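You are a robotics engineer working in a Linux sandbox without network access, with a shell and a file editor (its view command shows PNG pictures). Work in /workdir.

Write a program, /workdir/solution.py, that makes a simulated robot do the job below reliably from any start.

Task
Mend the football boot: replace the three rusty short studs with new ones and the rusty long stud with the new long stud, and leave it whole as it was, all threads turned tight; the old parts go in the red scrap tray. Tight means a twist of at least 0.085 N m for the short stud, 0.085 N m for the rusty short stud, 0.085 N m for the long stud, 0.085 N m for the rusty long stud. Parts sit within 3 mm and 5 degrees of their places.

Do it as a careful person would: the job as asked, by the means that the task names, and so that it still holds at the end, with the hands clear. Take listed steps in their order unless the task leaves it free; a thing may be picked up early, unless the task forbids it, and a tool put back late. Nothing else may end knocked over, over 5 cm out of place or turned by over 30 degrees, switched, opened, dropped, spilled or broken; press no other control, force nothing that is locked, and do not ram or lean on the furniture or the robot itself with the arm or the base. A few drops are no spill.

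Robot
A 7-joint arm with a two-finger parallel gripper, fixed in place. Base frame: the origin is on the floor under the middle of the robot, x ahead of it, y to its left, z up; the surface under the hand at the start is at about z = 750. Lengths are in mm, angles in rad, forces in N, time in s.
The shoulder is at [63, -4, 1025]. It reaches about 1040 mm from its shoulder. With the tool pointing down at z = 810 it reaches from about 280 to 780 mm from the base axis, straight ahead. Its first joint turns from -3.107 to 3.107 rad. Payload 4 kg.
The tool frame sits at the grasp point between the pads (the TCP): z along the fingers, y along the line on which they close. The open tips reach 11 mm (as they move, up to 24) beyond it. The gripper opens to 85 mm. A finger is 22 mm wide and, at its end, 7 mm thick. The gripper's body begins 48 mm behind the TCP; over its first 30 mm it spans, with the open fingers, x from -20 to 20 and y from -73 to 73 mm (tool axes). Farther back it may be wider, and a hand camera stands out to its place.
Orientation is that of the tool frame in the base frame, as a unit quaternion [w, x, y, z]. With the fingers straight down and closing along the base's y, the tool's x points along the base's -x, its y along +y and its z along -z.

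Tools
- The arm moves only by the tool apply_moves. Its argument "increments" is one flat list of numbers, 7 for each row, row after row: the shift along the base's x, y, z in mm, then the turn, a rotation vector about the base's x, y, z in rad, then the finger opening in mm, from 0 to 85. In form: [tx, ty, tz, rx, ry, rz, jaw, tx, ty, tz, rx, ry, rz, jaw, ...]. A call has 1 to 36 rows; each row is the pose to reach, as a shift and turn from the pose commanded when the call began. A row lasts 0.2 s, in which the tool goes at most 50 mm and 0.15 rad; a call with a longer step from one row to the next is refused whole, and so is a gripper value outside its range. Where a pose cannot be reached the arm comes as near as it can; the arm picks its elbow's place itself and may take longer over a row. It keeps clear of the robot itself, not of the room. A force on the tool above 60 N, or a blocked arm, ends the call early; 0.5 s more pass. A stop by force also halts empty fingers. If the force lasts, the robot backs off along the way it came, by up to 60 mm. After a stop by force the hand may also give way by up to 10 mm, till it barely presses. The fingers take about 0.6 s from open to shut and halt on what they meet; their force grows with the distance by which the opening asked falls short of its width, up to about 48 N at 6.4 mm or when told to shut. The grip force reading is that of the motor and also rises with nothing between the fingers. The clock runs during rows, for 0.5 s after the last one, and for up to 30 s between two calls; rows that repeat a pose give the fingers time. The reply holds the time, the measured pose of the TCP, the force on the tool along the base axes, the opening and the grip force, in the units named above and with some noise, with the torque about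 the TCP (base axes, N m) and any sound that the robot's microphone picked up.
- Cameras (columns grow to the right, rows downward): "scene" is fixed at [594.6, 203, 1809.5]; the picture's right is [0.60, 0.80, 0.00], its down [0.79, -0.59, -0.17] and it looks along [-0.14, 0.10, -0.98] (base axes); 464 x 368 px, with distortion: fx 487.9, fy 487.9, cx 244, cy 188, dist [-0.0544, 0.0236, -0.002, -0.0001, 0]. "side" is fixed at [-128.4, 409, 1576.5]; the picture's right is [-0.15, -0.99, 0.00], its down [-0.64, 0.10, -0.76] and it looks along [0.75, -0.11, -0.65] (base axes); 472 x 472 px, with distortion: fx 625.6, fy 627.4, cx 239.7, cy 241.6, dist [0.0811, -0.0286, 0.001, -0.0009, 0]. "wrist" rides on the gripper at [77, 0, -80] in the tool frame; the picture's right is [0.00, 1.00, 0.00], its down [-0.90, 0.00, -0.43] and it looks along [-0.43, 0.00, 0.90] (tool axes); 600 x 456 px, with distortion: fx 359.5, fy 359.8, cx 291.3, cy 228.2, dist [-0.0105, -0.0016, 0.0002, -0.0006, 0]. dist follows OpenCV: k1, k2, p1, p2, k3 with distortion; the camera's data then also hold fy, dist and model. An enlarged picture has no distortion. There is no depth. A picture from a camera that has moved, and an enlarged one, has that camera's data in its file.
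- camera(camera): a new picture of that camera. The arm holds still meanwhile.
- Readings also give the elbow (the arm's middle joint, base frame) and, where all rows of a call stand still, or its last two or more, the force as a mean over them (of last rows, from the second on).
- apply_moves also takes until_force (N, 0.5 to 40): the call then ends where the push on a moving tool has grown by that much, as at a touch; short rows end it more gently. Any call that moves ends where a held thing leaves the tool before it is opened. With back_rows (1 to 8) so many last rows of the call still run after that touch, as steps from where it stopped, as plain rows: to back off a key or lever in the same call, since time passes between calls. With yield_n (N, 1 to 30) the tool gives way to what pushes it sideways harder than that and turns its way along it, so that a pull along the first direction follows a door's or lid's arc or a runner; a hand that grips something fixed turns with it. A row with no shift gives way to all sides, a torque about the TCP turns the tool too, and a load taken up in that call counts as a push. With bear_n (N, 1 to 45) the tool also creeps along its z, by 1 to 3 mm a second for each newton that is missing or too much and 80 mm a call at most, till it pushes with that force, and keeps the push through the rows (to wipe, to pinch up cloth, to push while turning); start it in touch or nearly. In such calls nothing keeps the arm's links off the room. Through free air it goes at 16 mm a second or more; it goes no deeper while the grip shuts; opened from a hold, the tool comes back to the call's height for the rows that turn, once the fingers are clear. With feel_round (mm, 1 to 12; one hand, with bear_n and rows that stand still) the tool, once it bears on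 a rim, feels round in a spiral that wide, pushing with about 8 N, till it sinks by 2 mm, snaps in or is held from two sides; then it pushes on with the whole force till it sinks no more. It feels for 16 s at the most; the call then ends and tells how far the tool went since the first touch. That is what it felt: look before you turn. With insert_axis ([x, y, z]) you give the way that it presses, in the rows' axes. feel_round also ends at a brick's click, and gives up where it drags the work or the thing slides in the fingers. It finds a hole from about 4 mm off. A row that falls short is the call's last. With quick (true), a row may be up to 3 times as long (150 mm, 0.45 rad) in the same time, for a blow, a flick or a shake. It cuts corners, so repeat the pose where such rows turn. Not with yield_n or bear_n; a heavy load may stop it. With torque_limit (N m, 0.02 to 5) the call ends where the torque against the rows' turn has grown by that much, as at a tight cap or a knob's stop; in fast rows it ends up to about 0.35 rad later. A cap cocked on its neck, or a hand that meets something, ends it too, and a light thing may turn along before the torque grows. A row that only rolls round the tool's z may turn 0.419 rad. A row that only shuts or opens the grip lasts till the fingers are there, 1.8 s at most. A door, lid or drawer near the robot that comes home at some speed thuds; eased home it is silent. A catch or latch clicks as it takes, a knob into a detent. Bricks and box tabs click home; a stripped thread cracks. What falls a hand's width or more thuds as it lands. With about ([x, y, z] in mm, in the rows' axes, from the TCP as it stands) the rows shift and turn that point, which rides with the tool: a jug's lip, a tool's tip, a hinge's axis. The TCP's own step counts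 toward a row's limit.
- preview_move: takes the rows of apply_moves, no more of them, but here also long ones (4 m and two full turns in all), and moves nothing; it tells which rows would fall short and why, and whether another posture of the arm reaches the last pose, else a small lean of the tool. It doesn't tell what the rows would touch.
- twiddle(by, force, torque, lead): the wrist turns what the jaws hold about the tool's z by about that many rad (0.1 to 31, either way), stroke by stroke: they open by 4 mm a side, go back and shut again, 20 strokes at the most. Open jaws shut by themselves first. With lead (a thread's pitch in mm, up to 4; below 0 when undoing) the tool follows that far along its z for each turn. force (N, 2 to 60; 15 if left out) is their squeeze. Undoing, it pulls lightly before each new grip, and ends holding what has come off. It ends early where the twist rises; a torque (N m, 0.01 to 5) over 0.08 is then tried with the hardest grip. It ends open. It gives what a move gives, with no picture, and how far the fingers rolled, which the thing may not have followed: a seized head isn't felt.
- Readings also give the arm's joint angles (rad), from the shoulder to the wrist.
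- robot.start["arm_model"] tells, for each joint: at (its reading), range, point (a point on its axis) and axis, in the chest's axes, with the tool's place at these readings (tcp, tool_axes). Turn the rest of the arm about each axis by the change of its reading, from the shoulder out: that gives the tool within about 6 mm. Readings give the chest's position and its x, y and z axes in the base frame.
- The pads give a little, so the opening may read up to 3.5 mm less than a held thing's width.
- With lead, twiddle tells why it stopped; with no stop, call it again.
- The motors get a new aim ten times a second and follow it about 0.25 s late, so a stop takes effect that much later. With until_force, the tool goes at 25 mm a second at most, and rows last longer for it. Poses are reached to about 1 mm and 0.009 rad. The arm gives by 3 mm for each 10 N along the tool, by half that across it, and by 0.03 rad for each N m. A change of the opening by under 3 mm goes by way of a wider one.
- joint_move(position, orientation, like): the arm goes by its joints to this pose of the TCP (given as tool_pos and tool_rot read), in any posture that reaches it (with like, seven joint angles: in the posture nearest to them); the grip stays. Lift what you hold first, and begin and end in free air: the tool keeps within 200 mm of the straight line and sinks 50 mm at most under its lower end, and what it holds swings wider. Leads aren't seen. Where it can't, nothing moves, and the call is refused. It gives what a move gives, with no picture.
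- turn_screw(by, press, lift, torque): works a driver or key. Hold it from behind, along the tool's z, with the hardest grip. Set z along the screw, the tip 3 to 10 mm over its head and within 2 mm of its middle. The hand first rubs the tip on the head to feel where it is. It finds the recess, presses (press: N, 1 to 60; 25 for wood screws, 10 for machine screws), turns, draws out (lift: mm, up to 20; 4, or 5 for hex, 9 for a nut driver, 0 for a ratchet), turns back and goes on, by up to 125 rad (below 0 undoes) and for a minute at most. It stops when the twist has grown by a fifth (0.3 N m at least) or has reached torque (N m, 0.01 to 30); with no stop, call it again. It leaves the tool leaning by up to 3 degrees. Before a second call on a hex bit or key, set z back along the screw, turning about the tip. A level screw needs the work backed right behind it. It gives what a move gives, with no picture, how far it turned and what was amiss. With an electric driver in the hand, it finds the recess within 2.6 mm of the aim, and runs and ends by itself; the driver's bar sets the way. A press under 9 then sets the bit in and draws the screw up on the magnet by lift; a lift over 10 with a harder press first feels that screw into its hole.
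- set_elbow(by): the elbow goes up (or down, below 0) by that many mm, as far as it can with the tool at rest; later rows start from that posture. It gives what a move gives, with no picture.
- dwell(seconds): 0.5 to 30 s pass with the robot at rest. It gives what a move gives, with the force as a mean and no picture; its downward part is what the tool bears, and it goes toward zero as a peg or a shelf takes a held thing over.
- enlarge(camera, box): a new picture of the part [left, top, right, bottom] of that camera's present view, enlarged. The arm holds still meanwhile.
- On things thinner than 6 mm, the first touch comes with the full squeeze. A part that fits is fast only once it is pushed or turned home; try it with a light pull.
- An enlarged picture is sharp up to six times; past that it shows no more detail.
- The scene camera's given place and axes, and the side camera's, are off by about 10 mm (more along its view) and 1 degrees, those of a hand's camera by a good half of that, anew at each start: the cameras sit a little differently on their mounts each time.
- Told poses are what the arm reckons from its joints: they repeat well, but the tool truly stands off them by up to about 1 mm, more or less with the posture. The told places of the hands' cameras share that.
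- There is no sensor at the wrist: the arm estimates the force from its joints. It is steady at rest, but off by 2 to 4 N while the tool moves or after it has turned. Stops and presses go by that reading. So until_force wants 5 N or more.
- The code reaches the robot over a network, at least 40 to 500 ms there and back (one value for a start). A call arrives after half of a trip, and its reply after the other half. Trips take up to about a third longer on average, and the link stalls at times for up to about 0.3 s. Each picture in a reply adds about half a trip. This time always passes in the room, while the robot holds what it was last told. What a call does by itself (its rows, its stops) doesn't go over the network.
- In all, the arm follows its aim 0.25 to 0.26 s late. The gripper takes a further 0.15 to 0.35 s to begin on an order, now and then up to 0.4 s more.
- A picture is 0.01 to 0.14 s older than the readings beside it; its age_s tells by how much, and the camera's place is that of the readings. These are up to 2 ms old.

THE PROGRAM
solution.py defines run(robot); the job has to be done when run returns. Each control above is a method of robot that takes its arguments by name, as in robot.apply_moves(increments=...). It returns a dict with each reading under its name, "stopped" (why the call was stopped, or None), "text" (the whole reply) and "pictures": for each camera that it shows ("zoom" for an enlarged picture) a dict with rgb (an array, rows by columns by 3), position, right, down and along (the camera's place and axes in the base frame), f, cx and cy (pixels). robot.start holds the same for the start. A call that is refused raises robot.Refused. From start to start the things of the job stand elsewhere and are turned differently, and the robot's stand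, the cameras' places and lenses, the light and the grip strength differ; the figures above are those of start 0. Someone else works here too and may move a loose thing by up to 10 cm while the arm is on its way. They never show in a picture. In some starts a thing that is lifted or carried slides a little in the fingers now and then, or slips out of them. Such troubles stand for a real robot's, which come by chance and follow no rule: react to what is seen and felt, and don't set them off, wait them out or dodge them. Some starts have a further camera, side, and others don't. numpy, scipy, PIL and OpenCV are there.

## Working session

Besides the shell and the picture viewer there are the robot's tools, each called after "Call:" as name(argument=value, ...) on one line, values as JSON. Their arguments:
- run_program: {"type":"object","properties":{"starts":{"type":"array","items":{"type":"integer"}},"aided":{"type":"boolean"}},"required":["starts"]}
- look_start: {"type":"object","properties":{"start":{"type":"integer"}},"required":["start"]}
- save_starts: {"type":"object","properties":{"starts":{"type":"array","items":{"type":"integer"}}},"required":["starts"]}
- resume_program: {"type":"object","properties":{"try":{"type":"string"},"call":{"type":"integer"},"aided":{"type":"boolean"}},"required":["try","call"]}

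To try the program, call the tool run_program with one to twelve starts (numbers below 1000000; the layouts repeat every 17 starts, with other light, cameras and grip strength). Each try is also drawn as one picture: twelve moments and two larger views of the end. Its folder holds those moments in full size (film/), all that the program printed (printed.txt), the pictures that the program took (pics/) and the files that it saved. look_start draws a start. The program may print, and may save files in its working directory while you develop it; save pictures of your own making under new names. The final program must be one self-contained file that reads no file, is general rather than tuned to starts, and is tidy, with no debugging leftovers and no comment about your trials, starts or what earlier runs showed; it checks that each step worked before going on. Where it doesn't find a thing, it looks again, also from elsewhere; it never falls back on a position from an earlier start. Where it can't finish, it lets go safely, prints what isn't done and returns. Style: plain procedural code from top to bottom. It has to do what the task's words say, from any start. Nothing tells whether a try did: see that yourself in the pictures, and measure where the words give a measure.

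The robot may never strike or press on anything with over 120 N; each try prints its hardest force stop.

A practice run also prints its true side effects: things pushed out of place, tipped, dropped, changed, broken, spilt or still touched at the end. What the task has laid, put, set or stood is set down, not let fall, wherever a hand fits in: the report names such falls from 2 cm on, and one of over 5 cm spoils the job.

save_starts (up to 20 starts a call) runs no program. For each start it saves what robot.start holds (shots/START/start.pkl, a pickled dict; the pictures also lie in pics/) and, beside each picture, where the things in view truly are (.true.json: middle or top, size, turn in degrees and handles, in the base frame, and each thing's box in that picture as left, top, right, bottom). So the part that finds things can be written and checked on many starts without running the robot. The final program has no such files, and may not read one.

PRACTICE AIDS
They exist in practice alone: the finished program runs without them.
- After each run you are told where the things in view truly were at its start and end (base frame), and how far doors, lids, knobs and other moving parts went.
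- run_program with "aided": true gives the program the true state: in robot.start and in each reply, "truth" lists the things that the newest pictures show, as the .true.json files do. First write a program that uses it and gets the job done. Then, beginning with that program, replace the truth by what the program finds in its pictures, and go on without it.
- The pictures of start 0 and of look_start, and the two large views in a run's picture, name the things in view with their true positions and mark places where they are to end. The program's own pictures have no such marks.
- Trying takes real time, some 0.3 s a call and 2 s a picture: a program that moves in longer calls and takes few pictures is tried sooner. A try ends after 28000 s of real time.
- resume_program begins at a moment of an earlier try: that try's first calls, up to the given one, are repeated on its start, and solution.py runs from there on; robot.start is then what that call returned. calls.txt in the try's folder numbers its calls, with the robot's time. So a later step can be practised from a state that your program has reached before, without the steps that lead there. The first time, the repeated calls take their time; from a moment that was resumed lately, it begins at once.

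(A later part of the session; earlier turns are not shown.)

Call:
run_program(starts=[34,35,36,37,40,42,43,45,46,47,48,49], aided=true)

```text
start 34: the program ran to its end; ended at 758 s after 333 calls; force stops 0; side effects: paint brush was pushed out of place; rusty stud was dropped, not set down; picture: runs/021_start34/film.png
truly, at the start (base frame, mm): short stud middle [501.0, 268.0, 761.0], turned -145.0 degrees; short stud middle [422.0, 508.0, 775.0], turned -45.0 degrees; short stud middle [590.0, 327.0, 918.0], turned 45.0 degrees; short stud middle [470.0, 502.0, 775.0], turned -45.0 degrees; long stud middle [464.0, 550.0, 778.0], turned -45.0 degrees; long stud middle [534.0, 455.0, 922.0], turned 45.0 degrees; rusty short stud middle [631.0, 295.0, 918.0], turned 45.0 degrees; rusty short stud middle [664.0, 327.0, 918.0], turned 45.0 degrees; rusty short stud middle [631.0, 368.0, 918.0], turned 45.0 degrees; rusty long stud middle [504.0, 425.0, 922.0], turned 45.0 degrees; scrap tray top [694.0, 262.0, 754.0], turned 143.0 degrees; water mister trigger middle [390.0, 578.0, 915.0], turned to -0.0 degrees (shut 0.0, open 22.0); amber soap bottle pump middle [501.0, 614.0, 907.0], slid to -0.0 (shut 0.0, open 11.0)
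truly, at the end (base frame, mm): short stud middle [631.0, 368.0, 923.0], turned -110.0 degrees; short stud middle [422.0, 508.0, 775.0], turned -45.0 degrees; short stud middle [590.0, 327.0, 918.0], turned 45.0 degrees; short stud middle [470.0, 502.0, 775.0], turned -45.0 degrees; long stud middle [464.0, 550.0, 778.0], turned -45.0 degrees; long stud middle [534.0, 455.0, 922.0], turned 45.0 degrees; rusty short stud middle [631.0, 295.0, 918.0], turned 45.0 degrees; rusty short stud middle [664.0, 327.0, 918.0], turned 45.0 degrees; rusty short stud middle [695.0, 223.0, 762.0], turned 127.0 degrees; rusty long stud middle [504.0, 425.0, 922.0], turned 45.0 degrees; scrap tray top [694.0, 262.0, 754.0], turned 143.0 degrees; conditioner bottle pump middle [749.0, 368.0, 897.0], slid to -0.0 (shut 0.0, open 11.0); lid middle [684.0, 429.0, 811.0], turned 135.0 degrees; lid middle [627.0, 491.0, 838.0], turned 135.0 degrees; lid middle [658.0, 458.0, 811.0], turned 135.0 degrees; lid middle [812.0, 383.0, 921.0], turned 123.0 degrees
truly, parts that move: water mister trigger turns from 0 (shut) to 22 (open) degrees: -0 at the start, -0 to -0 on the way, -0 at the end; amber soap bottle pump slides from 0 (shut) to 11 (open) mm: -0 at the start, -0 to -0 on the way, -0 at the end; conditioner bottle pump slides from 0 (shut) to 11 (open) mm: -0 at the start, -0 to -0 on the way, -0 at the end; white foam cleaner bottle pump slides from 0 (shut) to 11 (open) mm: -0 at the start, -0 to -0 on the way, -0 at the end; acetone dish pump slides from 0 (shut) to 6 (open) mm: -0 at the start, -0 to -0 on the way, -0 at the end
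short [632. 368. 921.] {'rusty': 2, 'new': 1}
take out: the fingers do not hold the stud
take_out True 558
put in: the fingers do not hold the stud
end 757

start 35: the program ran to its end; ended at 1051 s after 557 calls; force stops 0; side effects: none; picture: runs/021_start35/film.png
truly, at the start (base frame, mm): short stud middle [334.0, -335.0, 761.0], turned 58.0 degrees; short stud middle [489.0, -313.0, 775.0], turned -135.0 degrees; short stud middle [292.0, -484.0, 918.0], turned -45.0 degrees; short stud middle [483.0, -361.0, 775.0], turned -135.0 degrees; long stud middle [531.0, -356.0, 778.0], turned -135.0 degrees; long stud middle [420.0, -428.0, 922.0], turned -45.0 degrees; rusty short stud middle [259.0, -525.0, 918.0], turned -45.0 degrees; rusty short stud middle [292.0, -558.0, 918.0], turned -45.0 degrees; rusty short stud middle [333.0, -525.0, 918.0], turned -45.0 degrees; rusty long stud middle [389.0, -398.0, 922.0], turned -45.0 degrees; scrap tray top [193.0, -585.0, 754.0], turned -125.0 degrees; water mister trigger middle [543.0, -284.0, 915.0], turned to -0.0 degrees (shut 0.0, open 22.0)
truly, at the end (base frame, mm): short stud middle [333.0, -525.0, 923.0], turned -8.0 degrees; short stud middle [489.0, -313.0, 775.0], turned -135.0 degrees; short stud middle [292.0, -484.0, 918.0], turned -45.0 degrees; short stud middle [483.0, -361.0, 775.0], turned -135.0 degrees; long stud middle [531.0, -356.0, 778.0], turned -135.0 degrees; long stud middle [420.0, -428.0, 922.0], turned -45.0 degrees; rusty short stud middle [259.0, -525.0, 918.0], turned -45.0 degrees; rusty short stud middle [292.0, -558.0, 918.0], turned -45.0 degrees; rusty short stud middle [177.0, -591.0, 763.0], turned 137.0 degrees; rusty long stud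 middle [389.0, -398.0, 922.0], turned -45.0 degrees; scrap tray top [193.0, -585.0, 754.0], turned -125.0 degrees; conditioner bottle pump middle [333.0, -643.0, 897.0], slid to -0.0 (shut 0.0, open 11.0); lid middle [348.0, -706.0, 921.0], turned 33.0 degrees; white foam cleaner bottle pump middle [264.0, -754.0, 947.0], slid to -0.0 (shut 0.0, open 11.0); lid middle [393.0, -578.0, 811.0], turned 45.0 degrees; conditioner bottle middle [332.0, -641.0, 813.0], turned 65.0 degrees
truly, parts that move: water mister trigger turns from 0 (shut) to 22 (open) degrees: -0 at the start, -0 to -0 on the way, -0 at the end; conditioner bottle pump slides from 0 (shut) to 11 (open) mm: -0 at the start, -0 to -0 on the way, -0 at the end; amber soap bottle pump slides from 0 (shut) to 11 (open) mm: -0 at the start, -0 to -0 on the way, -0 at the end; acetone dish pump slides from 0 (shut) to 6 (open) mm: -0 at the start, -0 to -0 on the way, -0 at the end; white foam cleaner bottle pump slides from 0 (shut) to 11 (open) mm: -0 at the start, -0 to -0 on the way, -0 at the end
short [ 333. -526.  921.] {'rusty': 3, 'new': 2}
take out: the fingers do not hold the stud
take_out True 866
put in: the fingers do not hold the stud
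end 1050

start 36: the program ran to its end; ended at 577 s after 219 calls; force stops 0; side effects: none; picture: runs/021_start36/film.png
truly, at the start (base frame, mm): short stud middle [513.0, 152.0, 761.0], turned 89.0 degrees; short stud middle [559.0, 233.0, 775.0], turned -90.0 degrees; short stud middle [549.0, -36.0, 918.0], turned 0.0 degrees; short stud middle [589.0, 195.0, 775.0], turned -90.0 degrees; long stud middle [619.0, 233.0, 778.0], turned -90.0 degrees; long stud middle [599.0, 94.0, 922.0], turned 0.0 degrees; rusty short stud middle [555.0, -88.0, 918.0], turned 0.0 degrees; rusty short stud middle [601.0, -88.0, 918.0], turned 0.0 degrees; rusty short stud middle [607.0, -36.0, 918.0], turned 0.0 degrees; rusty long stud middle [556.0, 94.0, 922.0], turned 0.0 degrees; scrap tray top [582.0, -205.0, 754.0], turned -90.0 degrees; water mister trigger middle [585.0, 283.0, 915.0], turned to -0.0 degrees (shut 0.0, open 22.0); amber soap bottle pump middle [688.0, 230.0, 907.0], slid to -0.0 (shut 0.0, open 11.0); lid middle [723.0, 171.0, 901.0], turned 15.0 degrees; lid middle [690.0, 54.0, 838.0], turned 90.0 degrees; white water mister middle [585.0, 309.0, 854.0], turned 90.0 degrees
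truly, at the end (base frame, mm): short stud middle [607.0, -36.0, 923.0], turned -40.0 degrees; short stud middle [559.0, 233.0, 775.0], turned -90.0 degrees; short stud middle [549.0, -36.0, 918.0], turned 0.0 degrees; short stud middle [589.0, 195.0, 775.0], turned -90.0 degrees; long stud middle [619.0, 233.0, 778.0], turned -90.0 degrees; long stud middle [599.0, 94.0, 922.0], turned 0.0 degrees; rusty short stud middle [555.0, -88.0, 918.0], turned 0.0 degrees; rusty short stud middle [601.0, -88.0, 918.0], turned 0.0 degrees; rusty short stud middle [568.0, -213.0, 765.0], turned -143.0 degrees; rusty long stud middle [556.0, 94.0, 922.0], turned 0.0 degrees; scrap tray top [582.0, -205.0, 754.0], turned -90.0 degrees; conditioner bottle pump middle [690.0, -119.0, 897.0], slid to -0.0 (shut 0.0, open 11.0); lid middle [746.0, -153.0, 921.0], turned 78.0 degrees; white foam cleaner bottle pump middle [720.0, -246.0, 947.0], slid to -0.0 (shut 0.0, open 11.0); lid middle [687.0, -31.0, 811.0], turned 90.0 degrees; conditioner bottle middle [688.0, -118.0, 813.0], turned 110.0 degrees
truly, parts that move: water mister trigger turns from 0 (shut) to 22 (open) degrees: -0 at the start, -0 to -0 on the way, -0 at the end; amber soap bottle pump slides from 0 (shut) to 11 (open) mm: -0 at the start, -0 to -0 on the way, -0 at the end; conditioner bottle pump slides from 0 (shut) to 11 (open) mm: -0 at the start, -0 to -0 on the way, -0 at the end; white foam cleaner bottle pump slides from 0 (shut) to 11 (open) mm: -0 at the start, -0 to -0 on the way, -0 at the end; acetone dish pump slides from 0 (shut) to 6 (open) mm: -0 at the start, -0 to -0 on the way, -0 at the end
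short [607. -36. 921.] {'rusty': 0, 'new': 0}
take_out True 412
put in: the thread has not taken
put in: the thread has not taken
end 576

start 37: the program ran to its end; ended at 2001 s after 1069 calls; force stops 0; side effects: rusty stud was dropped, not set down; picture: runs/021_start37/film.png
truly, at the start (base frame, mm): short stud middle [582.0, 216.0, 761.0], turned -149.0 degrees; short stud middle [424.0, 444.0, 775.0], turned -50.0 degrees; short stud middle [590.0, 257.0, 918.0], turned 45.0 degrees; short stud middle [471.0, 434.0, 775.0], turned -50.0 degrees; long stud middle [470.0, 482.0, 778.0], turned -50.0 degrees; long stud middle [534.0, 384.0, 922.0], turned 45.0 degrees; rusty short stud middle [631.0, 224.0, 918.0], turned 45.0 degrees; rusty short stud middle [664.0, 257.0, 918.0], turned 45.0 degrees; rusty short stud middle [631.0, 298.0, 918.0], turned 45.0 degrees; rusty long stud middle [504.0, 354.0, 922.0], turned 45.0 degrees; scrap tray top [733.0, 161.0, 754.0], turned -45.0 degrees; water mister trigger middle [390.0, 508.0, 915.0], turned to -0.0 degrees (shut 0.0, open 22.0); white water mister middle [372.0, 526.0, 854.0], turned 135.0 degrees
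truly, at the end (base frame, mm): short stud middle [545.0, 205.0, 758.0], turned 85.0 degrees; short stud middle [424.0, 444.0, 775.0], turned -50.0 degrees; short stud middle [590.0, 257.0, 918.0], turned 45.0 degrees; short stud middle [471.0, 434.0, 775.0], turned -50.0 degrees; long stud middle [470.0, 482.0, 778.0], turned -50.0 degrees; long stud middle [534.0, 384.0, 922.0], turned 45.0 degrees; rusty short stud middle [631.0, 224.0, 918.0], turned 45.0 degrees; rusty short stud middle [664.0, 257.0, 918.0], turned 45.0 degrees; rusty short stud middle [747.0, 251.0, 758.0], turned 27.0 degrees; rusty long stud middle [504.0, 354.0, 922.0], turned 45.0 degrees; scrap tray top [734.0, 160.0, 754.0], turned -45.0 degrees; conditioner bottle pump middle [749.0, 298.0, 897.0], slid to -0.0 (shut 0.0, open 11.0); lid middle [684.0, 358.0, 811.0], turned 135.0 degrees; lid middle [627.0, 420.0, 838.0], turned 135.0 degrees; lid middle [658.0, 387.0, 811.0], turned 135.0 degrees; lid middle [812.0, 313.0, 921.0], turned 123.0 degrees
truly, parts that move: water mister trigger turns from 0 (shut) to 22 (open) degrees: -0 at the start, -0 to -0 on the way, -0 at the end; conditioner bottle pump slides from 0 (shut) to 11 (open) mm: -0 at the start, -0 to -0 on the way, -0 at the end; amber soap bottle pump slides from 0 (shut) to 11 (open) mm: -0 at the start, -0 to -0 on the way, -0 at the end; white foam cleaner bottle pump slides from 0 (shut) to 11 (open) mm: -0 at the start, -0 to -0 on the way, -0 at the end; acetone dish pump slides from 0 (shut) to 6 (open) mm: -0 at the start, -0 to -0 on the way, -0 at the end
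short [630. 297. 918.] {'rusty': 1, 'new': 1}
take out: the fingers do not hold the stud
take out: the stud that is wanted is nowhere in sight
take out: the stud that is wanted is nowhere in sight
take_out False 1950
put in: the fingers do not hold the stud
put_in False

start 40: the program ran to its end; ended at 887 s after 430 calls; force stops 0; side effects: none; picture: runs/021_start40/film.png
truly, at the start (base frame, mm): short stud middle [527.0, -217.0, 761.0], turned -111.0 degrees; short stud middle [607.0, 62.0, 775.0], turned -96.0 degrees; short stud middle [599.0, -186.0, 918.0], turned 0.0 degrees; short stud middle [633.0, 22.0, 775.0], turned -96.0 degrees; long stud middle [667.0, 56.0, 778.0], turned -96.0 degrees; long stud middle [649.0, -56.0, 922.0], turned 0.0 degrees; rusty short stud middle [605.0, -238.0, 918.0], turned 0.0 degrees; rusty short stud middle [651.0, -238.0, 918.0], turned 0.0 degrees; rusty short stud middle [657.0, -186.0, 918.0], turned 0.0 degrees; rusty long stud middle [606.0, -56.0, 922.0], turned 0.0 degrees; scrap tray top [538.0, -308.0, 754.0], turned -169.0 degrees; red scrap tray middle [538.0, -308.0, 764.0], turned -169.0 degrees; conditioner bottle pump middle [740.0, -269.0, 897.0], slid to -0.0 (shut 0.0, open 11.0); lid middle [740.0, -96.0, 838.0], turned 90.0 degrees; water mister trigger middle [635.0, 133.0, 915.0], turned to -0.0 degrees (shut 0.0, open 22.0); lid middle [737.0, -181.0, 811.0], turned 90.0 degrees
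truly, at the end (base frame, mm): short stud middle [657.0, -186.0, 923.0], turned 2.0 degrees; short stud middle [607.0, 62.0, 775.0], turned -96.0 degrees; short stud middle [599.0, -186.0, 918.0], turned 0.0 degrees; short stud middle [633.0, 22.0, 775.0], turned -96.0 degrees; long stud middle [667.0, 56.0, 778.0], turned -96.0 degrees; long stud middle [649.0, -56.0, 922.0], turned 0.0 degrees; rusty short stud middle [605.0, -238.0, 918.0], turned 0.0 degrees; rusty short stud middle [651.0, -238.0, 918.0], turned 0.0 degrees; rusty short stud middle [530.0, -327.0, 765.0], turned 59.0 degrees; rusty long stud middle [606.0, -56.0, 922.0], turned 0.0 degrees; scrap tray top [538.0, -308.0, 754.0], turned -169.0 degrees; conditioner bottle pump middle [740.0, -269.0, 897.0], slid to -0.0 (shut 0.0, open 11.0); lid middle [737.0, -181.0, 811.0], turned 90.0 degrees; lid middle [740.0, -96.0, 838.0], turned 90.0 degrees; lid middle [739.0, -141.0, 811.0], turned 90.0 degrees; red scrap tray middle [538.0, -308.0, 764.0], turned -169.0 degrees
truly, parts that move: conditioner bottle pump slides from 0 (shut) to 11 (open) mm: -0 at the start, -0 to -0 on the way, -0 at the end; water mister trigger turns from 0 (shut) to 22 (open) degrees: -0 at the start, -0 to -0 on the way, -0 at the end; white foam cleaner bottle pump slides from 0 (shut) to 11 (open) mm: -0 at the start, -0 to -0 on the way, -0 at the end; amber soap bottle pump slides from 0 (shut) to 11 (open) mm: -0 at the start, -0 to -0 on the way, -0 at the end; acetone dish pump slides from 0 (shut) to 6 (open) mm: -0 at the start, -0 to -0 on the way, -0 at the end
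short [ 657. -186.  920.] {'rusty': 0, 'new': 1}
take_out True 420
put in: the fingers do not hold the stud
put in: the hand finds no room
put in: the hand finds no room
end 886

start 42: the program ran to its end; ended at 2103 s after 1105 calls; force stops 0; side effects: stud is still touched; picture: runs/021_start42/film.png
truly, at the start (base frame, mm): short stud middle [480.0, -210.0, 761.0], turned -65.0 degrees; short stud middle [561.0, 60.0, 775.0], turned -93.0 degrees; short stud middle [549.0, -186.0, 918.0], turned 0.0 degrees; short stud middle [589.0, 21.0, 775.0], turned -93.0 degrees; long stud middle [621.0, 57.0, 778.0], turned -93.0 degrees; long stud middle [600.0, -56.0, 922.0], turned 0.0 degrees; rusty short stud middle [555.0, -238.0, 918.0], turned 0.0 degrees; rusty short stud middle [601.0, -238.0, 918.0], turned 0.0 degrees; rusty short stud middle [607.0, -186.0, 918.0], turned 0.0 degrees; rusty long stud middle [557.0, -56.0, 922.0], turned 0.0 degrees; scrap tray top [589.0, -323.0, 754.0], turned -179.0 degrees; water mister trigger middle [585.0, 133.0, 915.0], turned to -0.0 degrees (shut 0.0, open 22.0); white water mister middle [585.0, 159.0, 854.0], turned 90.0 degrees; amber soap bottle pump middle [688.0, 80.0, 907.0], slid to -0.0 (shut 0.0, open 11.0)
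truly, at the end (base frame, mm): short stud middle [608.0, -180.0, 929.0], turned -51.0 degrees; short stud middle [561.0, 60.0, 775.0], turned -93.0 degrees; short stud middle [549.0, -186.0, 918.0], turned 0.0 degrees; short stud middle [589.0, 21.0, 775.0], turned -93.0 degrees; long stud middle [621.0, 57.0, 778.0], turned -93.0 degrees; long stud middle [600.0, -56.0, 922.0], turned 0.0 degrees; rusty short stud middle [555.0, -238.0, 918.0], turned 0.0 degrees; rusty short stud middle [601.0, -238.0, 918.0], turned 0.0 degrees; rusty short stud middle [588.0, -257.0, 913.0], turned 92.0 degrees; rusty long stud middle [557.0, -56.0, 922.0], turned 0.0 degrees; scrap tray top [589.0, -323.0, 754.0], turned -179.0 degrees; conditioner bottle pump middle [690.0, -269.0, 897.0], slid to -0.0 (shut 0.0, open 11.0); lid middle [687.0, -181.0, 811.0], turned 90.0 degrees; lid middle [691.0, -96.0, 838.0], turned 90.0 degrees; lid middle [689.0, -141.0, 811.0], turned 90.0 degrees; conditioner bottle middle [688.0, -268.0, 813.0], turned 110.0 degrees
truly, parts that move: water mister trigger turns from 0 (shut) to 22 (open) degrees: -0 at the start, -0 to -0 on the way, -0 at the end; amber soap bottle pump slides from 0 (shut) to 11 (open) mm: -0 at the start, -0 to -0 on the way, -0 at the end; conditioner bottle pump slides from 0 (shut) to 11 (open) mm: -0 at the start, -0 to -0 on the way, -0 at the end; acetone dish pump slides from 0 (shut) to 6 (open) mm: -0 at the start, -0 to -0 on the way, -0 at the end; white foam cleaner bottle pump slides from 0 (shut) to 11 (open) mm: -0 at the start, -0 to -0 on the way, -0 at the end
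short [ 607. -186.  921.] {'rusty': 2, 'new': 0}
take out: the fingers do not hold the stud
take out: the hand finds no room
take out: the stud that is wanted is nowhere in sight
take out: the stud that is wanted is nowhere in sight
take_out False 2039
put in: the thread has not taken
put_in False

start 43: the program ran to its end; ended at 762 s after 329 calls; force stops 0; side effects: rusty stud was dropped, not set down; picture: runs/021_start43/film.png
truly, at the start (base frame, mm): short stud middle [549.0, 118.0, 761.0], turned -103.0 degrees; short stud middle [617.0, 124.0, 775.0], turned -90.0 degrees; short stud middle [599.0, -136.0, 918.0], turned 0.0 degrees; short stud middle [647.0, 86.0, 775.0], turned -90.0 degrees; long stud middle [677.0, 124.0, 778.0], turned -90.0 degrees; long stud middle [650.0, -6.0, 922.0], turned 0.0 degrees; rusty short stud middle [605.0, -188.0, 918.0], turned 0.0 degrees; rusty short stud middle [651.0, -188.0, 918.0], turned 0.0 degrees; rusty short stud middle [657.0, -136.0, 918.0], turned 0.0 degrees; rusty long stud middle [607.0, -6.0, 922.0], turned 0.0 degrees; scrap tray top [509.0, -202.0, 754.0], turned -33.0 degrees; water mister trigger middle [635.0, 183.0, 915.0], turned to -0.0 degrees (shut 0.0, open 22.0); white water mister middle [635.0, 209.0, 854.0], turned 90.0 degrees; amber soap bottle pump middle [738.0, 130.0, 907.0], slid to -0.0 (shut 0.0, open 11.0)
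truly, at the end (base frame, mm): short stud middle [657.0, -136.0, 923.0], turned 120.0 degrees; short stud middle [617.0, 124.0, 775.0], turned -90.0 degrees; short stud middle [599.0, -136.0, 918.0], turned 0.0 degrees; short stud middle [647.0, 86.0, 775.0], turned -90.0 degrees; long stud middle [677.0, 124.0, 778.0], turned -90.0 degrees; long stud middle [650.0, -6.0, 922.0], turned 0.0 degrees; rusty short stud middle [605.0, -188.0, 918.0], turned 0.0 degrees; rusty short stud middle [651.0, -188.0, 918.0], turned 0.0 degrees; rusty short stud middle [524.0, -167.0, 762.0], turned -109.0 degrees; rusty long stud middle [607.0, -6.0, 922.0], turned 0.0 degrees; scrap tray top [512.0, -203.0, 754.0], turned -34.0 degrees; conditioner bottle pump middle [740.0, -219.0, 897.0], slid to -0.0 (shut 0.0, open 11.0); red scrap tray middle [512.0, -203.0, 764.0], turned -34.0 degrees; lid middle [737.0, -131.0, 811.0], turned 90.0 degrees; lid middle [741.0, -46.0, 838.0], turned 90.0 degrees; lid middle [739.0, -91.0, 811.0], turned 90.0 degrees
truly, parts that move: water mister trigger turns from 0 (shut) to 22 (open) degrees: -0 at the start, -0 to -0 on the way, -0 at the end; amber soap bottle pump slides from 0 (shut) to 11 (open) mm: -0 at the start, -0 to -0 on the way, -0 at the end; conditioner bottle pump slides from 0 (shut) to 11 (open) mm: -0 at the start, -0 to -0 on the way, -0 at the end; white foam cleaner bottle pump slides from 0 (shut) to 11 (open) mm: -0 at the start, -0 to -0 on the way, -0 at the end; acetone dish pump slides from 0 (shut) to 6 (open) mm: -0 at the start, -0 to -0 on the way, -0 at the end
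short [ 656. -135.  920.] {'rusty': 3, 'new': 1}
take out: the fingers do not hold the stud
take_out True 498
put in: the fingers do not hold the stud
end 761

start 45: the program ran to its end; ended at 1913 s after 1067 calls; force stops 0; side effects: stud is still touched; picture: runs/021_start45/film.png
truly, at the start (base frame, mm): short stud middle [596.0, 134.0, 759.0], turned -110.0 degrees; short stud middle [658.0, 221.0, 775.0], turned -90.0 degrees; short stud middle [649.0, -36.0, 918.0], turned 0.0 degrees; short stud middle [688.0, 183.0, 775.0], turned -90.0 degrees; long stud middle [718.0, 221.0, 778.0], turned -90.0 degrees; long stud middle [699.0, 94.0, 922.0], turned 0.0 degrees; rusty short stud middle [655.0, -88.0, 918.0], turned 0.0 degrees; rusty short stud middle [701.0, -88.0, 918.0], turned 0.0 degrees; rusty short stud middle [707.0, -36.0, 918.0], turned 0.0 degrees; rusty long stud middle [656.0, 94.0, 922.0], turned 0.0 degrees; scrap tray top [682.0, -205.0, 754.0], turned -90.0 degrees; water mister trigger middle [685.0, 283.0, 915.0], turned to -0.0 degrees (shut 0.0, open 22.0)
truly, at the end (base frame, mm): short stud middle [708.0, -30.0, 930.0], turned -150.0 degrees; short stud middle [658.0, 221.0, 775.0], turned -90.0 degrees; short stud middle [649.0, -36.0, 918.0], turned 0.0 degrees; short stud middle [688.0, 183.0, 775.0], turned -90.0 degrees; long stud middle [718.0, 221.0, 778.0], turned -90.0 degrees; long stud middle [699.0, 94.0, 922.0], turned 0.0 degrees; rusty short stud middle [655.0, -88.0, 918.0], turned 0.0 degrees; rusty short stud middle [701.0, -88.0, 918.0], turned 0.0 degrees; rusty short stud middle [684.0, -72.0, 913.0], turned 92.0 degrees; rusty long stud middle [656.0, 94.0, 922.0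], turned 0.0 degrees; scrap tray top [682.0, -205.0, 754.0], turned -90.0 degrees; conditioner bottle pump middle [790.0, -119.0, 897.0], slid to -0.0 (shut 0.0, open 11.0); lid middle [790.0, 54.0, 838.0], turned 90.0 degrees; lid middle [787.0, -31.0, 811.0], turned 90.0 degrees; lid middle [789.0, 9.0, 811.0], turned 90.0 degrees; acetone dish pump middle [840.0, 78.0, 856.0], slid to -0.0 (shut 0.0, open 6.0)
truly, parts that move: water mister trigger turns from 0 (shut) to 22 (open) degrees: -0 at the start, -0 to -0 on the way, -0 at the end; conditioner bottle pump slides from 0 (shut) to 11 (open) mm: -0 at the start, -0 to -0 on the way, -0 at the end; white foam cleaner bottle pump slides from 0 (shut) to 11 (open) mm: -0 at the start, -0 to -0 on the way, -0 at the end; amber soap bottle pump slides from 0 (shut) to 11 (open) mm: -0 at the start, -0 to -0 on the way, -0 at the end; acetone dish pump slides from 0 (shut) to 6 (open) mm: -0 at the start, -0 to -0 on the way, -0 at the end
short [707. -35. 920.] {'rusty': 1, 'new': 0}
take out: the fingers do not hold the stud
take out: the stud that is wanted is nowhere in sight
take out: the stud that is wanted is nowhere in sight
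take_out False 1790
put in: the thread has not taken
put_in False

start 46: the program ran to its end; ended at 2043 s after 1206 calls; force stops 0; side effects: none; picture: runs/021_start46/film.png
truly, at the start (base frame, mm): short stud middle [618.0, -54.0, 761.0], turned 86.0 degrees; short stud middle [667.0, 124.0, 775.0], turned -90.0 degrees; short stud middle [649.0, -136.0, 918.0], turned 0.0 degrees; short stud middle [697.0, 86.0, 775.0], turned -90.0 degrees; long stud middle [727.0, 124.0, 778.0], turned -90.0 degrees; long stud middle [700.0, -6.0, 922.0], turned 0.0 degrees; rusty short stud middle [655.0, -188.0, 918.0], turned 0.0 degrees; rusty short stud middle [701.0, -188.0, 918.0], turned 0.0 degrees; rusty short stud middle [707.0, -136.0, 918.0], turned 0.0 degrees; rusty long stud middle [657.0, -6.0, 922.0], turned 0.0 degrees; scrap tray top [563.0, -169.0, 754.0], turned 59.0 degrees; water mister trigger middle [685.0, 183.0, 915.0], turned to -0.0 degrees (shut 0.0, open 22.0); white water mister middle [685.0, 209.0, 854.0], turned 90.0 degrees; amber soap bottle pump middle [788.0, 130.0, 907.0], slid to -0.0 (shut 0.0, open 11.0); stud rack middle [682.0, 105.0, 760.0], turned -90.0 degrees; lid middle [823.0, 71.0, 901.0], turned 15.0 degrees
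truly, at the end (base frame, mm): short stud middle [618.0, -54.0, 761.0], turned 86.0 degrees; short stud middle [667.0, 124.0, 775.0], turned -90.0 degrees; short stud middle [649.0, -136.0, 918.0], turned 0.0 degrees; short stud middle [697.0, 86.0, 775.0], turned -90.0 degrees; long stud middle [664.0, 54.0, 758.0], turned 93.0 degrees; long stud middle [700.0, -6.0, 922.0], turned 0.0 degrees; rusty short stud middle [655.0, -188.0, 918.0], turned 0.0 degrees; rusty short stud middle [701.0, -188.0, 918.0], turned 0.0 degrees; rusty short stud middle [707.0, -136.0, 918.0], turned 0.0 degrees; rusty long stud middle [564.0, -160.0, 762.0], turned 134.0 degrees; scrap tray top [563.0, -169.0, 754.0], turned 59.0 degrees; red scrap tray middle [563.0, -169.0, 764.0], turned 59.0 degrees; water mister trigger middle [685.0, 183.0, 915.0], turned to -0.0 degrees (shut 0.0, open 22.0); lid middle [791.0, -46.0, 838.0], turned 90.0 degrees; stud rack middle [682.0, 105.0, 760.0], turned -90.0 degrees; lid middle [789.0, -91.0, 811.0], turned 90.0 degrees
truly, parts that move: water mister trigger turns from 0 (shut) to 22 (open) degrees: -0 at the start, -0 to -0 on the way, -0 at the end; amber soap bottle pump slides from 0 (shut) to 11 (open) mm: -0 at the start, -0 to -0 on the way, -0 at the end; conditioner bottle pump slides from 0 (shut) to 11 (open) mm: -0 at the start, -0 to -0 on the way, -0 at the end; acetone dish pump slides from 0 (shut) to 6 (open) mm: -0 at the start, -0 to -0 on the way, -0 at the end; white foam cleaner bottle pump slides from 0 (shut) to 11 (open) mm: -0 at the start, -0 to -0 on the way, -0 at the end
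long [656.  -6. 921.] {'rusty': 2, 'new': 1}
take out: the fingers do not hold the stud
take_out True 501
put in: the fingers do not hold the stud
put in: the hand finds no room
put in: the hand finds no room
put in: the hand finds no room
put_in False

start 47: the program ran to its end; ended at 1993 s after 1037 calls; force stops 0; side effects: rusty stud was dropped, not set down; picture: runs/021_start47/film.png
truly, at the start (base frame, mm): short stud middle [506.0, -296.0, 761.0], turned -50.0 degrees; short stud middle [618.0, 23.0, 775.0], turned -96.0 degrees; short stud middle [599.0, -236.0, 918.0], turned 0.0 degrees; short stud middle [644.0, -18.0, 775.0], turned -96.0 degrees; long stud middle [677.0, 17.0, 778.0], turned -96.0 degrees; long stud middle [650.0, -106.0, 922.0], turned 0.0 degrees; rusty short stud middle [605.0, -288.0, 918.0], turned 0.0 degrees; rusty short stud middle [651.0, -288.0, 918.0], turned 0.0 degrees; rusty short stud middle [657.0, -236.0, 918.0], turned 0.0 degrees; rusty long stud middle [607.0, -106.0, 922.0], turned 0.0 degrees; scrap tray top [632.0, -405.0, 754.0], turned -90.0 degrees; conditioner bottle pump middle [740.0, -319.0, 897.0], slid to -0.0 (shut 0.0, open 11.0)
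truly, at the end (base frame, mm): short stud middle [506.0, -296.0, 761.0], turned -50.0 degrees; short stud middle [618.0, 23.0, 775.0], turned -96.0 degrees; short stud middle [599.0, -236.0, 918.0], turned 0.0 degrees; short stud middle [644.0, -18.0, 775.0], turned -96.0 degrees; long stud middle [677.0, 17.0, 778.0], turned -96.0 degrees; long stud middle [650.0, -106.0, 922.0], turned 0.0 degrees; rusty short stud middle [605.0, -288.0, 918.0], turned 0.0 degrees; rusty short stud middle [651.0, -288.0, 918.0], turned 0.0 degrees; rusty short stud middle [657.0, -236.0, 918.0], turned 0.0 degrees; rusty long stud middle [608.0, -232.0, 758.0], turned -45.0 degrees; scrap tray top [632.0, -405.0, 754.0], turned -89.0 degrees; water mister trigger middle [635.0, 83.0, 915.0], turned to -0.0 degrees (shut 0.0, open 22.0); amber soap bottle pump middle [738.0, 30.0, 907.0], slid to -0.0 (shut 0.0, open 11.0); lid middle [773.0, -29.0, 901.0], turned 15.0 degrees; lid middle [741.0, -146.0, 838.0], turned 90.0 degrees; acetone dish pump middle [790.0, -122.0, 856.0], slid to -0.0 (shut 0.0, open 6.0)
truly, parts that move: conditioner bottle pump slides from 0 (shut) to 11 (open) mm: -0 at the start, -0 to -0 on the way, -0 at the end; water mister trigger turns from 0 (shut) to 22 (open) degrees: -0 at the start, -0 to -0 on the way, -0 at the end; amber soap bottle pump slides from 0 (shut) to 11 (open) mm: -0 at the start, -0 to -0 on the way, -0 at the end; acetone dish pump slides from 0 (shut) to 6 (open) mm: -0 at the start, -0 to -0 on the way, -0 at the end; white foam cleaner bottle pump slides from 0 (shut) to 11 (open) mm: -0 at the start, -0 to -0 on the way, -0 at the end
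long [ 606. -106.  920.] {'rusty': 3, 'new': 2}
take out: the fingers do not hold the stud
take out: the stud that is wanted is nowhere in sight
take out: the stud that is wanted is nowhere in sight
take_out False 1974
put in: the hand finds no room
put_in False

start 48: the program ran to its end; ended at 601 s after 222 calls; force stops 0; side effects: none; picture: runs/021_start48/film.png
truly, at the start (base frame, mm): short stud middle [543.0, 53.0, 761.0], turned 156.0 degrees; short stud middle [661.0, 216.0, 775.0], turned -80.0 degrees; short stud middle [649.0, -36.0, 918.0], turned 0.0 degrees; short stud middle [697.0, 184.0, 775.0], turned -80.0 degrees; long stud middle [720.0, 226.0, 778.0], turned -80.0 degrees; long stud middle [699.0, 94.0, 922.0], turned 0.0 degrees; rusty short stud middle [655.0, -88.0, 918.0], turned 0.0 degrees; rusty short stud middle [701.0, -88.0, 918.0], turned 0.0 degrees; rusty short stud middle [707.0, -36.0, 918.0], turned 0.0 degrees; rusty long stud middle [656.0, 94.0, 922.0], turned 0.0 degrees; scrap tray top [675.0, -165.0, 754.0], turned 68.0 degrees
truly, at the end (base frame, mm): short stud middle [655.0, -88.0, 923.0], turned 140.0 degrees; short stud middle [661.0, 216.0, 775.0], turned -80.0 degrees; short stud middle [649.0, -36.0, 918.0], turned 0.0 degrees; short stud middle [697.0, 184.0, 775.0], turned -80.0 degrees; long stud middle [720.0, 226.0, 778.0], turned -80.0 degrees; long stud middle [699.0, 94.0, 922.0], turned 0.0 degrees; rusty short stud middle [651.0, -164.0, 762.0], turned -13.0 degrees; rusty short stud middle [701.0, -88.0, 918.0], turned 0.0 degrees; rusty short stud middle [707.0, -36.0, 918.0], turned 0.0 degrees; rusty long stud middle [656.0, 94.0, 922.0], turned 0.0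 degrees; scrap tray top [675.0, -165.0, 754.0], turned 68.0 degrees; conditioner bottle pump middle [790.0, -119.0, 897.0], slid to -0.0 (shut 0.0, open 11.0); white foam cleaner bottle pump middle [820.0, -246.0, 947.0], slid to -0.0 (shut 0.0, open 11.0); lid middle [846.0, -153.0, 921.0], turned 78.0 degrees; conditioner bottle middle [788.0, -118.0, 813.0], turned 110.0 degrees; white foam cleaner bottle middle [819.0, -245.0, 864.0], turned 100.0 degrees
truly, parts that move: conditioner bottle pump slides from 0 (shut) to 11 (open) mm: -0 at the start, -0 to -0 on the way, -0 at the end; water mister trigger turns from 0 (shut) to 22 (open) degrees: -0 at the start, -0 to -0 on the way, -0 at the end; white foam cleaner bottle pump slides from 0 (shut) to 11 (open) mm: -0 at the start, -0 to -0 on the way, -0 at the end; acetone dish pump slides from 0 (shut) to 6 (open) mm: -0 at the start, -0 to -0 on the way, -0 at the end; amber soap bottle pump slides from 0 (shut) to 11 (open) mm: -0 at the start, -0 to -0 on the way, -0 at the end
short [655. -87. 921.] {'rusty': 0, 'new': 0}
take_out True 434
put in: the thread has not taken
put in: the thread has not taken
end 601

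start 49: the program ran to its end; ended at 2106 s after 1006 calls; force stops 0; side effects: rusty stud was dropped, not set down; picture: runs/021_start49/film.png
truly, at the start (base frame, mm): short stud middle [446.0, -27.0, 761.0], turned -17.0 degrees; short stud middle [567.0, 174.0, 775.0], turned -90.0 degrees; short stud middle [549.0, -86.0, 918.0], turned 0.0 degrees; short stud middle [597.0, 136.0, 775.0], turned -90.0 degrees; long stud middle [627.0, 174.0, 778.0], turned -90.0 degrees; long stud middle [599.0, 44.0, 922.0], turned 0.0 degrees; rusty short stud middle [555.0, -138.0, 918.0], turned 0.0 degrees; rusty short stud middle [601.0, -138.0, 918.0], turned 0.0 degrees; rusty short stud middle [607.0, -86.0, 918.0], turned 0.0 degrees; rusty long stud middle [556.0, 44.0, 922.0], turned 0.0 degrees; scrap tray top [582.0, -255.0, 754.0], turned -90.0 degrees; water mister trigger middle [585.0, 233.0, 915.0], turned to -0.0 degrees (shut 0.0, open 22.0); white water mister middle [585.0, 259.0, 854.0], turned 90.0 degrees; amber soap bottle pump middle [688.0, 180.0, 907.0], slid to -0.0 (shut 0.0, open 11.0); lid middle [723.0, 121.0, 901.0], turned 15.0 degrees; stud rack middle [582.0, 155.0, 760.0], turned -90.0 degrees
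truly, at the end (base frame, mm): short stud middle [446.0, -27.0, 761.0], turned -17.0 degrees; short stud middle [567.0, 174.0, 775.0], turned -90.0 degrees; short stud middle [549.0, -86.0, 918.0], turned 0.0 degrees; short stud middle [597.0, 136.0, 775.0], turned -90.0 degrees; long stud middle [627.0, 174.0, 778.0], turned -90.0 degrees; long stud middle [599.0, 44.0, 922.0], turned 0.0 degrees; rusty short stud middle [496.0, -319.0, 758.0], turned 40.0 degrees; rusty short stud middle [601.0, -138.0, 918.0], turned 0.0 degrees; rusty short stud middle [607.0, -86.0, 918.0], turned 0.0 degrees; rusty long stud middle [556.0, 44.0, 922.0], turned 0.0 degrees; scrap tray top [583.0, -255.0, 754.0], turned -90.0 degrees; water mister trigger middle [585.0, 233.0, 915.0], turned to -0.0 degrees (shut 0.0, open 22.0); amber soap bottle pump middle [688.0, 180.0, 907.0], slid to -0.0 (shut 0.0, open 11.0); lid middle [723.0, 121.0, 901.0], turned 15.0 degrees; white water mister middle [585.0, 259.0, 854.0], turned 90.0 degrees; amber soap bottle middle [688.0, 182.0, 818.0], turned 60.0 degrees
truly, parts that move: water mister trigger turns from 0 (shut) to 22 (open) degrees: -0 at the start, -0 to -0 on the way, -0 at the end; amber soap bottle pump slides from 0 (shut) to 11 (open) mm: -0 at the start, -0 to -0 on the way, -0 at the end; conditioner bottle pump slides from 0 (shut) to 11 (open) mm: -0 at the start, -0 to -0 on the way, -0 at the end; white foam cleaner bottle pump slides from 0 (shut) to 11 (open) mm: -0 at the start, -0 to -0 on the way, -0 at the end; acetone dish pump slides from 0 (shut) to 6 (open) mm: -0 at the start, -0 to -0 on the way, -0 at the end
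short [ 555. -138.  920.] {'rusty': 1, 'new': 1}
take out: the fingers do not hold the stud
take out: the stud that is wanted is nowhere in sight
end 2106
```

```bash
cd /workdir
for s in 49 42 45; do echo == $s; grep ">>" runs/021_start$s/log.txt | sed -n '/INJECT drop/,$p' | cut -c1-260 | grep -v "None \[\]" | head -16; done
```

```text
== 49
    >> INJECT drop at [549.4, -154.9, 981.8]
    >> TROUBLE ('the fingers do not hold the stud',)
    >> survey sole 906.0 tray [579.51, -262.93, 778.0] on sole 5 spots [[568.0, -141.0, 909.0], [552.0, -151.0, 911.0], [696.0, -310.0, 819.0], [448.0, -28.0, 764.0], [626.0, 171.0, 781.0], [567.0, 171.0, 778.0], [597.0, 136.0, 779.0], [631.0, -292.0, 769.0]]
    >> identify id014 [448.4, -27.63, 764.19] short False 0.55 -0.01 [446.49, -27.12, 755.04] tilt 0.0 TRUTH short stud err [0.5, -0.1, -1.0] yaw -17.0(73) tilt 0(0) cpu 2.92
    >> identify id017 [567.48, 170.8, 778.05] short False 0.61 -0.01 [567.05, 173.79, 770.07] tilt 0.0 TRUTH short stud err [0.1, -0.2, 0.1] yaw -90.0(60) tilt 0(0) cpu 0.54
    >> identify id020 [625.93, 170.87, 781.46] long False 0.58 0.13 [627.43, 173.48, 769.48] tilt 0.0 TRUTH long stud err [0.4, -0.5, -0.0] yaw -90.0(61) tilt 0(0) cpu 0.62
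    >> survey sole 906.0 tray [579.51, -262.93, 778.0] on sole 5 spots [[707.0, -409.0, 832.0], [448.0, -28.0, 764.0], [626.0, 170.0, 781.0], [568.0, 170.0, 779.0], [591.0, 137.0, 778.0], [534.0, 178.0, 769.0], [551.0, 168.0, 772.0], [631.0, -292.0, 766.0]]
    >> identify id024 [447.77, -27.71, 764.01] short False 0.59 -0.01 [446.35, -26.99, 754.08] tilt 0.0 TRUTH short stud err [0.4, 0.0, -1.9] yaw -17.0(73) tilt 0(0) cpu 0.57
    >> identify id035 [550.89, 167.52, 771.81] short False 0.62 -0.01 [566.89, 173.71, 769.63] tilt 0.0 TRUTH short stud err [-0.1, -0.3, -0.4] yaw -90.0(59) tilt 0(0) cpu 0.59
    >> identify id036 [567.64, 170.11, 778.65] short False 0.6 -0.01 [567.08, 173.72, 769.78] tilt 0.0 TRUTH short stud err [0.1, -0.3, -0.2] yaw -90.0(61) tilt 0(0) cpu 0.63
    >> identify id037 [591.45, 137.27, 777.83] short False 0.6 -0.01 [597.14, 135.52, 769.42] tilt 0.0 TRUTH short stud err [0.1, -0.5, -0.6] yaw -90.0(60) tilt 0(0) cpu 0.72
    >> identify id038 [626.03, 170.16, 781.0] long False 0.51 0.13 [627.65, 173.74, 768.99] tilt 0.0 TRUTH long stud err [0.6, -0.3, -0.5] yaw -90.0(60) tilt 0(0) cpu 3.46
    >> survey sole 906.0 tray [573.51, -254.93, 778.0] on sole 4 spots [[547.0, -19.0, 781.0], [577.0, 266.0, 874.0], [544.0, 54.0, 858.0], [550.0, 33.0, 840.0], [596.0, 388.0, 780.0], [447.0, -27.0, 765.0], [566.0, 172.0, 778.0], [625.0, 172.0, 782.0]]
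    >> identify id044 [446.63, -26.9, 764.57] short False 0.64 -0.01 [446.34, -27.63, 756.0] tilt 0.0 TRUTH short stud err [0.3, -0.6, -0.0] yaw -17.0(73) tilt 0(0) cpu 0.6
    >> identify id073 [566.4, 172.38, 778.06] short False 0.58 -0.01 [567.18, 173.74, 769.85] tilt 0.0 TRUTH short stud err [0.2, -0.3, -0.2] yaw -90.0(61) tilt 0(0) cpu 0.64
    >> identify id080 [592.72, 136.44, 778.26] short False 0.62 -0.01 [596.93, 135.68, 768.98] tilt 0.0 TRUTH short stud err [-0.1, -0.3, -1.0] yaw -90.0(60) tilt 0(0) cpu 0.66
== 42
    >> INJECT drop at [573.7, -248.1, 993.9]
    >> TROUBLE ('the fingers do not hold the stud',)
    >> survey sole 906.0 tray [588.02, -340.9, 778.0] on sole 6 spots [[589.0, -256.0, 915.0], [742.0, -378.0, 782.0], [677.0, -629.0, 794.0], [761.0, 363.0, 761.0], [480.0, -208.0, 766.0], [619.0, 55.0, 782.0], [561.0, 57.0, 779.0], [588.0, 22.0, 780.0]]
    >> identify id014 [479.55, -207.73, 766.29] short False 0.64 -0.01 [479.0, -209.15, 756.54] tilt 0.0 TRUTH short stud err [-1.0, 0.9, 0.5] yaw -65.0(85) tilt 0(0) cpu 0.6
    >> identify id015 [589.0, -256.43, 914.74] short True 0.58 0.27 [583.29, -256.5, 913.32] tilt 90.0 TRUTH rusty short stud err [0.3, 0.6, 0.3] yaw 92.0(91) tilt 90(90) cpu 3.62
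    >> TROUBLE ('the hand finds no room',)
    >> survey sole 906.0 tray [588.02, -340.9, 778.0] on sole 6 spots [[726.0, -332.0, 762.0], [805.0, -181.0, 771.0], [480.0, -208.0, 766.0], [618.0, 55.0, 782.0], [562.0, 57.0, 780.0], [588.0, 22.0, 780.0], [549.0, -368.0, 771.0], [525.0, 17.0, 769.0]]
    >> identify id019 [479.72, -208.36, 765.98] short False 0.64 -0.01 [479.02, -208.96, 757.04] tilt 0.0 TRUTH short stud err [-1.0, 1.0, 1.0] yaw -65.0(85) tilt 0(0) cpu 0.64
    >> identify id020 [561.64, 57.09, 779.66] short False 0.64 -0.0 [559.63, 60.36, 770.48] tilt 0.0 TRUTH short stud err [-1.4, 0.4, 0.5] yaw -93.0(57) tilt 0(0) cpu 0.58
    >> identify id021 [588.37, 21.71, 779.92] short False 0.69 -0.0 [588.19, 20.79, 770.84] tilt 0.0 TRUTH short stud err [-0.8, -0.2, 0.8] yaw -93.0(57) tilt 0(0) cpu 0.65
    >> identify id022 [618.48, 54.85, 782.23] long False 0.64 0.07 [619.75, 57.62, 770.59] tilt 0.0 TRUTH long stud err [-1.3, 0.6, 1.1] yaw -93.0(56) tilt 0(0) cpu 0.74
    >> survey sole 906.0 tray [588.02, -340.9, 778.0] on sole 6 spots [[676.0, -486.0, 802.0], [479.0, -208.0, 767.0], [618.0, 56.0, 782.0], [561.0, 57.0, 779.0], [588.0, 21.0, 780.0], [549.0, -367.0, 771.0], [524.0, 14.0, 770.0], [627.0, -368.0, 767.0]]
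    >> identify id028 [479.09, -207.8, 766.75] short False 0.64 -0.01 [479.11, -208.99, 756.6] tilt 0.0 TRUTH short stud err [-0.9, 1.0, 0.6] yaw -65.0(85) tilt 0(0) cpu 0.67
    >> identify id037 [547.88, 67.46, 773.02] short False 0.71 -0.0 [559.8, 60.08, 770.84] tilt 0.0 TRUTH short stud err [-1.2, 0.1, 0.8] yaw -93.0(57) tilt 0(0) cpu 0.71
    >> identify id038 [561.5, 57.24, 779.4] short False 0.65 -0.0 [559.94, 60.23, 771.06] tilt 0.0 TRUTH short stud err [-1.1, 0.2, 1.1] yaw -93.0(57) tilt 0(0) cpu 0.52
    >> identify id039 [587.96, 21.24, 780.36] short False 0.69 -0.0 [587.85, 21.01, 770.4] tilt 0.0 TRUTH short stud err [-1.2, 0.0, 0.4] yaw -93.0(57) tilt 0(0) cpu 0.67
== 45
    >> INJECT drop at [693.5, -59.1, 982.1]
    >> TROUBLE ('the fingers do not hold the stud',)
    >> survey sole 906.0 tray [672.69, -211.63, 778.0] on sole 6 spots [[684.0, -70.0, 915.0], [716.0, 218.0, 781.0], [601.0, 134.0, 761.0], [657.0, 218.0, 778.0], [687.0, 183.0, 779.0], [632.0, -238.0, 769.0], [729.0, -242.0, 769.0], [617.0, 213.0, 769.0]]
    >> identify id014 [601.14, 133.89, 761.39] short False 0.54 -0.01 [591.4, 134.91, 760.98] tilt 112.0 TRUTH short stud err [-0.0, 0.2, 0.1] yaw -110.0(114) tilt 112(112) cpu 3.08
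    >> identify id017 [656.72, 218.28, 778.35] short False 0.64 -0.01 [657.19, 221.8, 769.93] tilt 0.0 TRUTH short stud err [-0.8, 0.8, -0.1] yaw -90.0(60) tilt 0(0) cpu 0.58
    >> identify id018 [683.63, -70.44, 914.87] short True 0.64 0.28 [701.03, -87.43, 913.22] tilt 0.0 TRUTH rusty short stud err [0.0, 0.6, 0.2] yaw 0.0(90) tilt 0(0) cpu 0.57
    >> survey sole 906.0 tray [672.69, -211.63, 778.0] on sole 6 spots [[801.0, -103.0, 803.0], [715.0, 219.0, 781.0], [657.0, 220.0, 779.0], [602.0, 133.0, 761.0], [681.0, 185.0, 779.0], [632.0, -239.0, 770.0], [730.0, -241.0, 768.0], [616.0, 210.0, 769.0]]
    >> identify id020 [602.1, 133.39, 761.14] short False 0.55 -0.01 [591.24, 135.01, 760.67] tilt 112.0 TRUTH short stud err [-0.2, 0.3, -0.2] yaw -110.0(114) tilt 112(112) cpu 3.26
    >> identify id031 [656.84, 220.03, 779.04] short False 0.64 -0.01 [657.08, 221.72, 770.0] tilt 0.0 TRUTH short stud err [-0.9, 0.7, 0.0] yaw -90.0(60) tilt 0(0) cpu 0.53
    >> identify id032 [680.82, 184.81, 778.59] short False 0.6 -0.0 [686.91, 183.66, 769.89] tilt 0.0 TRUTH short stud err [-1.1, 0.7, -0.1] yaw -90.0(60) tilt 0(0) cpu 0.65
    >> identify id033 [715.3, 219.32, 781.46] long False 0.59 0.13 [717.08, 221.71, 769.79] tilt 0.0 TRUTH long stud err [-0.9, 0.7, 0.3] yaw -90.0(59) tilt 0(0) cpu 0.67
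    >> survey sole 906.0 tray [672.69, -203.63, 778.0] on sole 3 spots [[646.0, 94.0, 843.0], [648.0, 112.0, 870.0], [640.0, -89.0, 893.0], [641.0, 23.0, 844.0], [662.0, 104.0, 771.0], [714.0, 221.0, 781.0], [655.0, 221.0, 777.0], [682.0, 184.0, 778.0]]
    >> identify id041 [594.17, 135.12, 762.89] short False 0.56 -0.0 [591.16, 135.01, 760.14] tilt 112.0 TRUTH short stud err [-0.3, 0.3, -0.7] yaw -110.0(115) tilt 112(112) cpu 3.63
    >> identify id066 [654.93, 220.8, 777.23] short False 0.66 -0.01 [656.99, 221.77, 770.43] tilt 0.0 TRUTH short stud err [-1.0, 0.8, 0.4] yaw -90.0(60) tilt 0(0) cpu 0.59
    >> identify id075 [682.49, 183.68, 777.68] short False 0.6 -0.01 [686.52, 183.69, 770.84] tilt 0.0 TRUTH short stud err [-1.5, 0.7, 0.8] yaw -90.0(60) tilt 0(0) cpu 0.63
    >> identify id080 [714.02, 220.66, 780.55] long False 0.58 0.13 [716.98, 221.78, 770.35] tilt 0.0 TRUTH long stud err [-1.0, 0.8, 0.8] yaw -90.0(60) tilt 0(0) cpu 0.58
```

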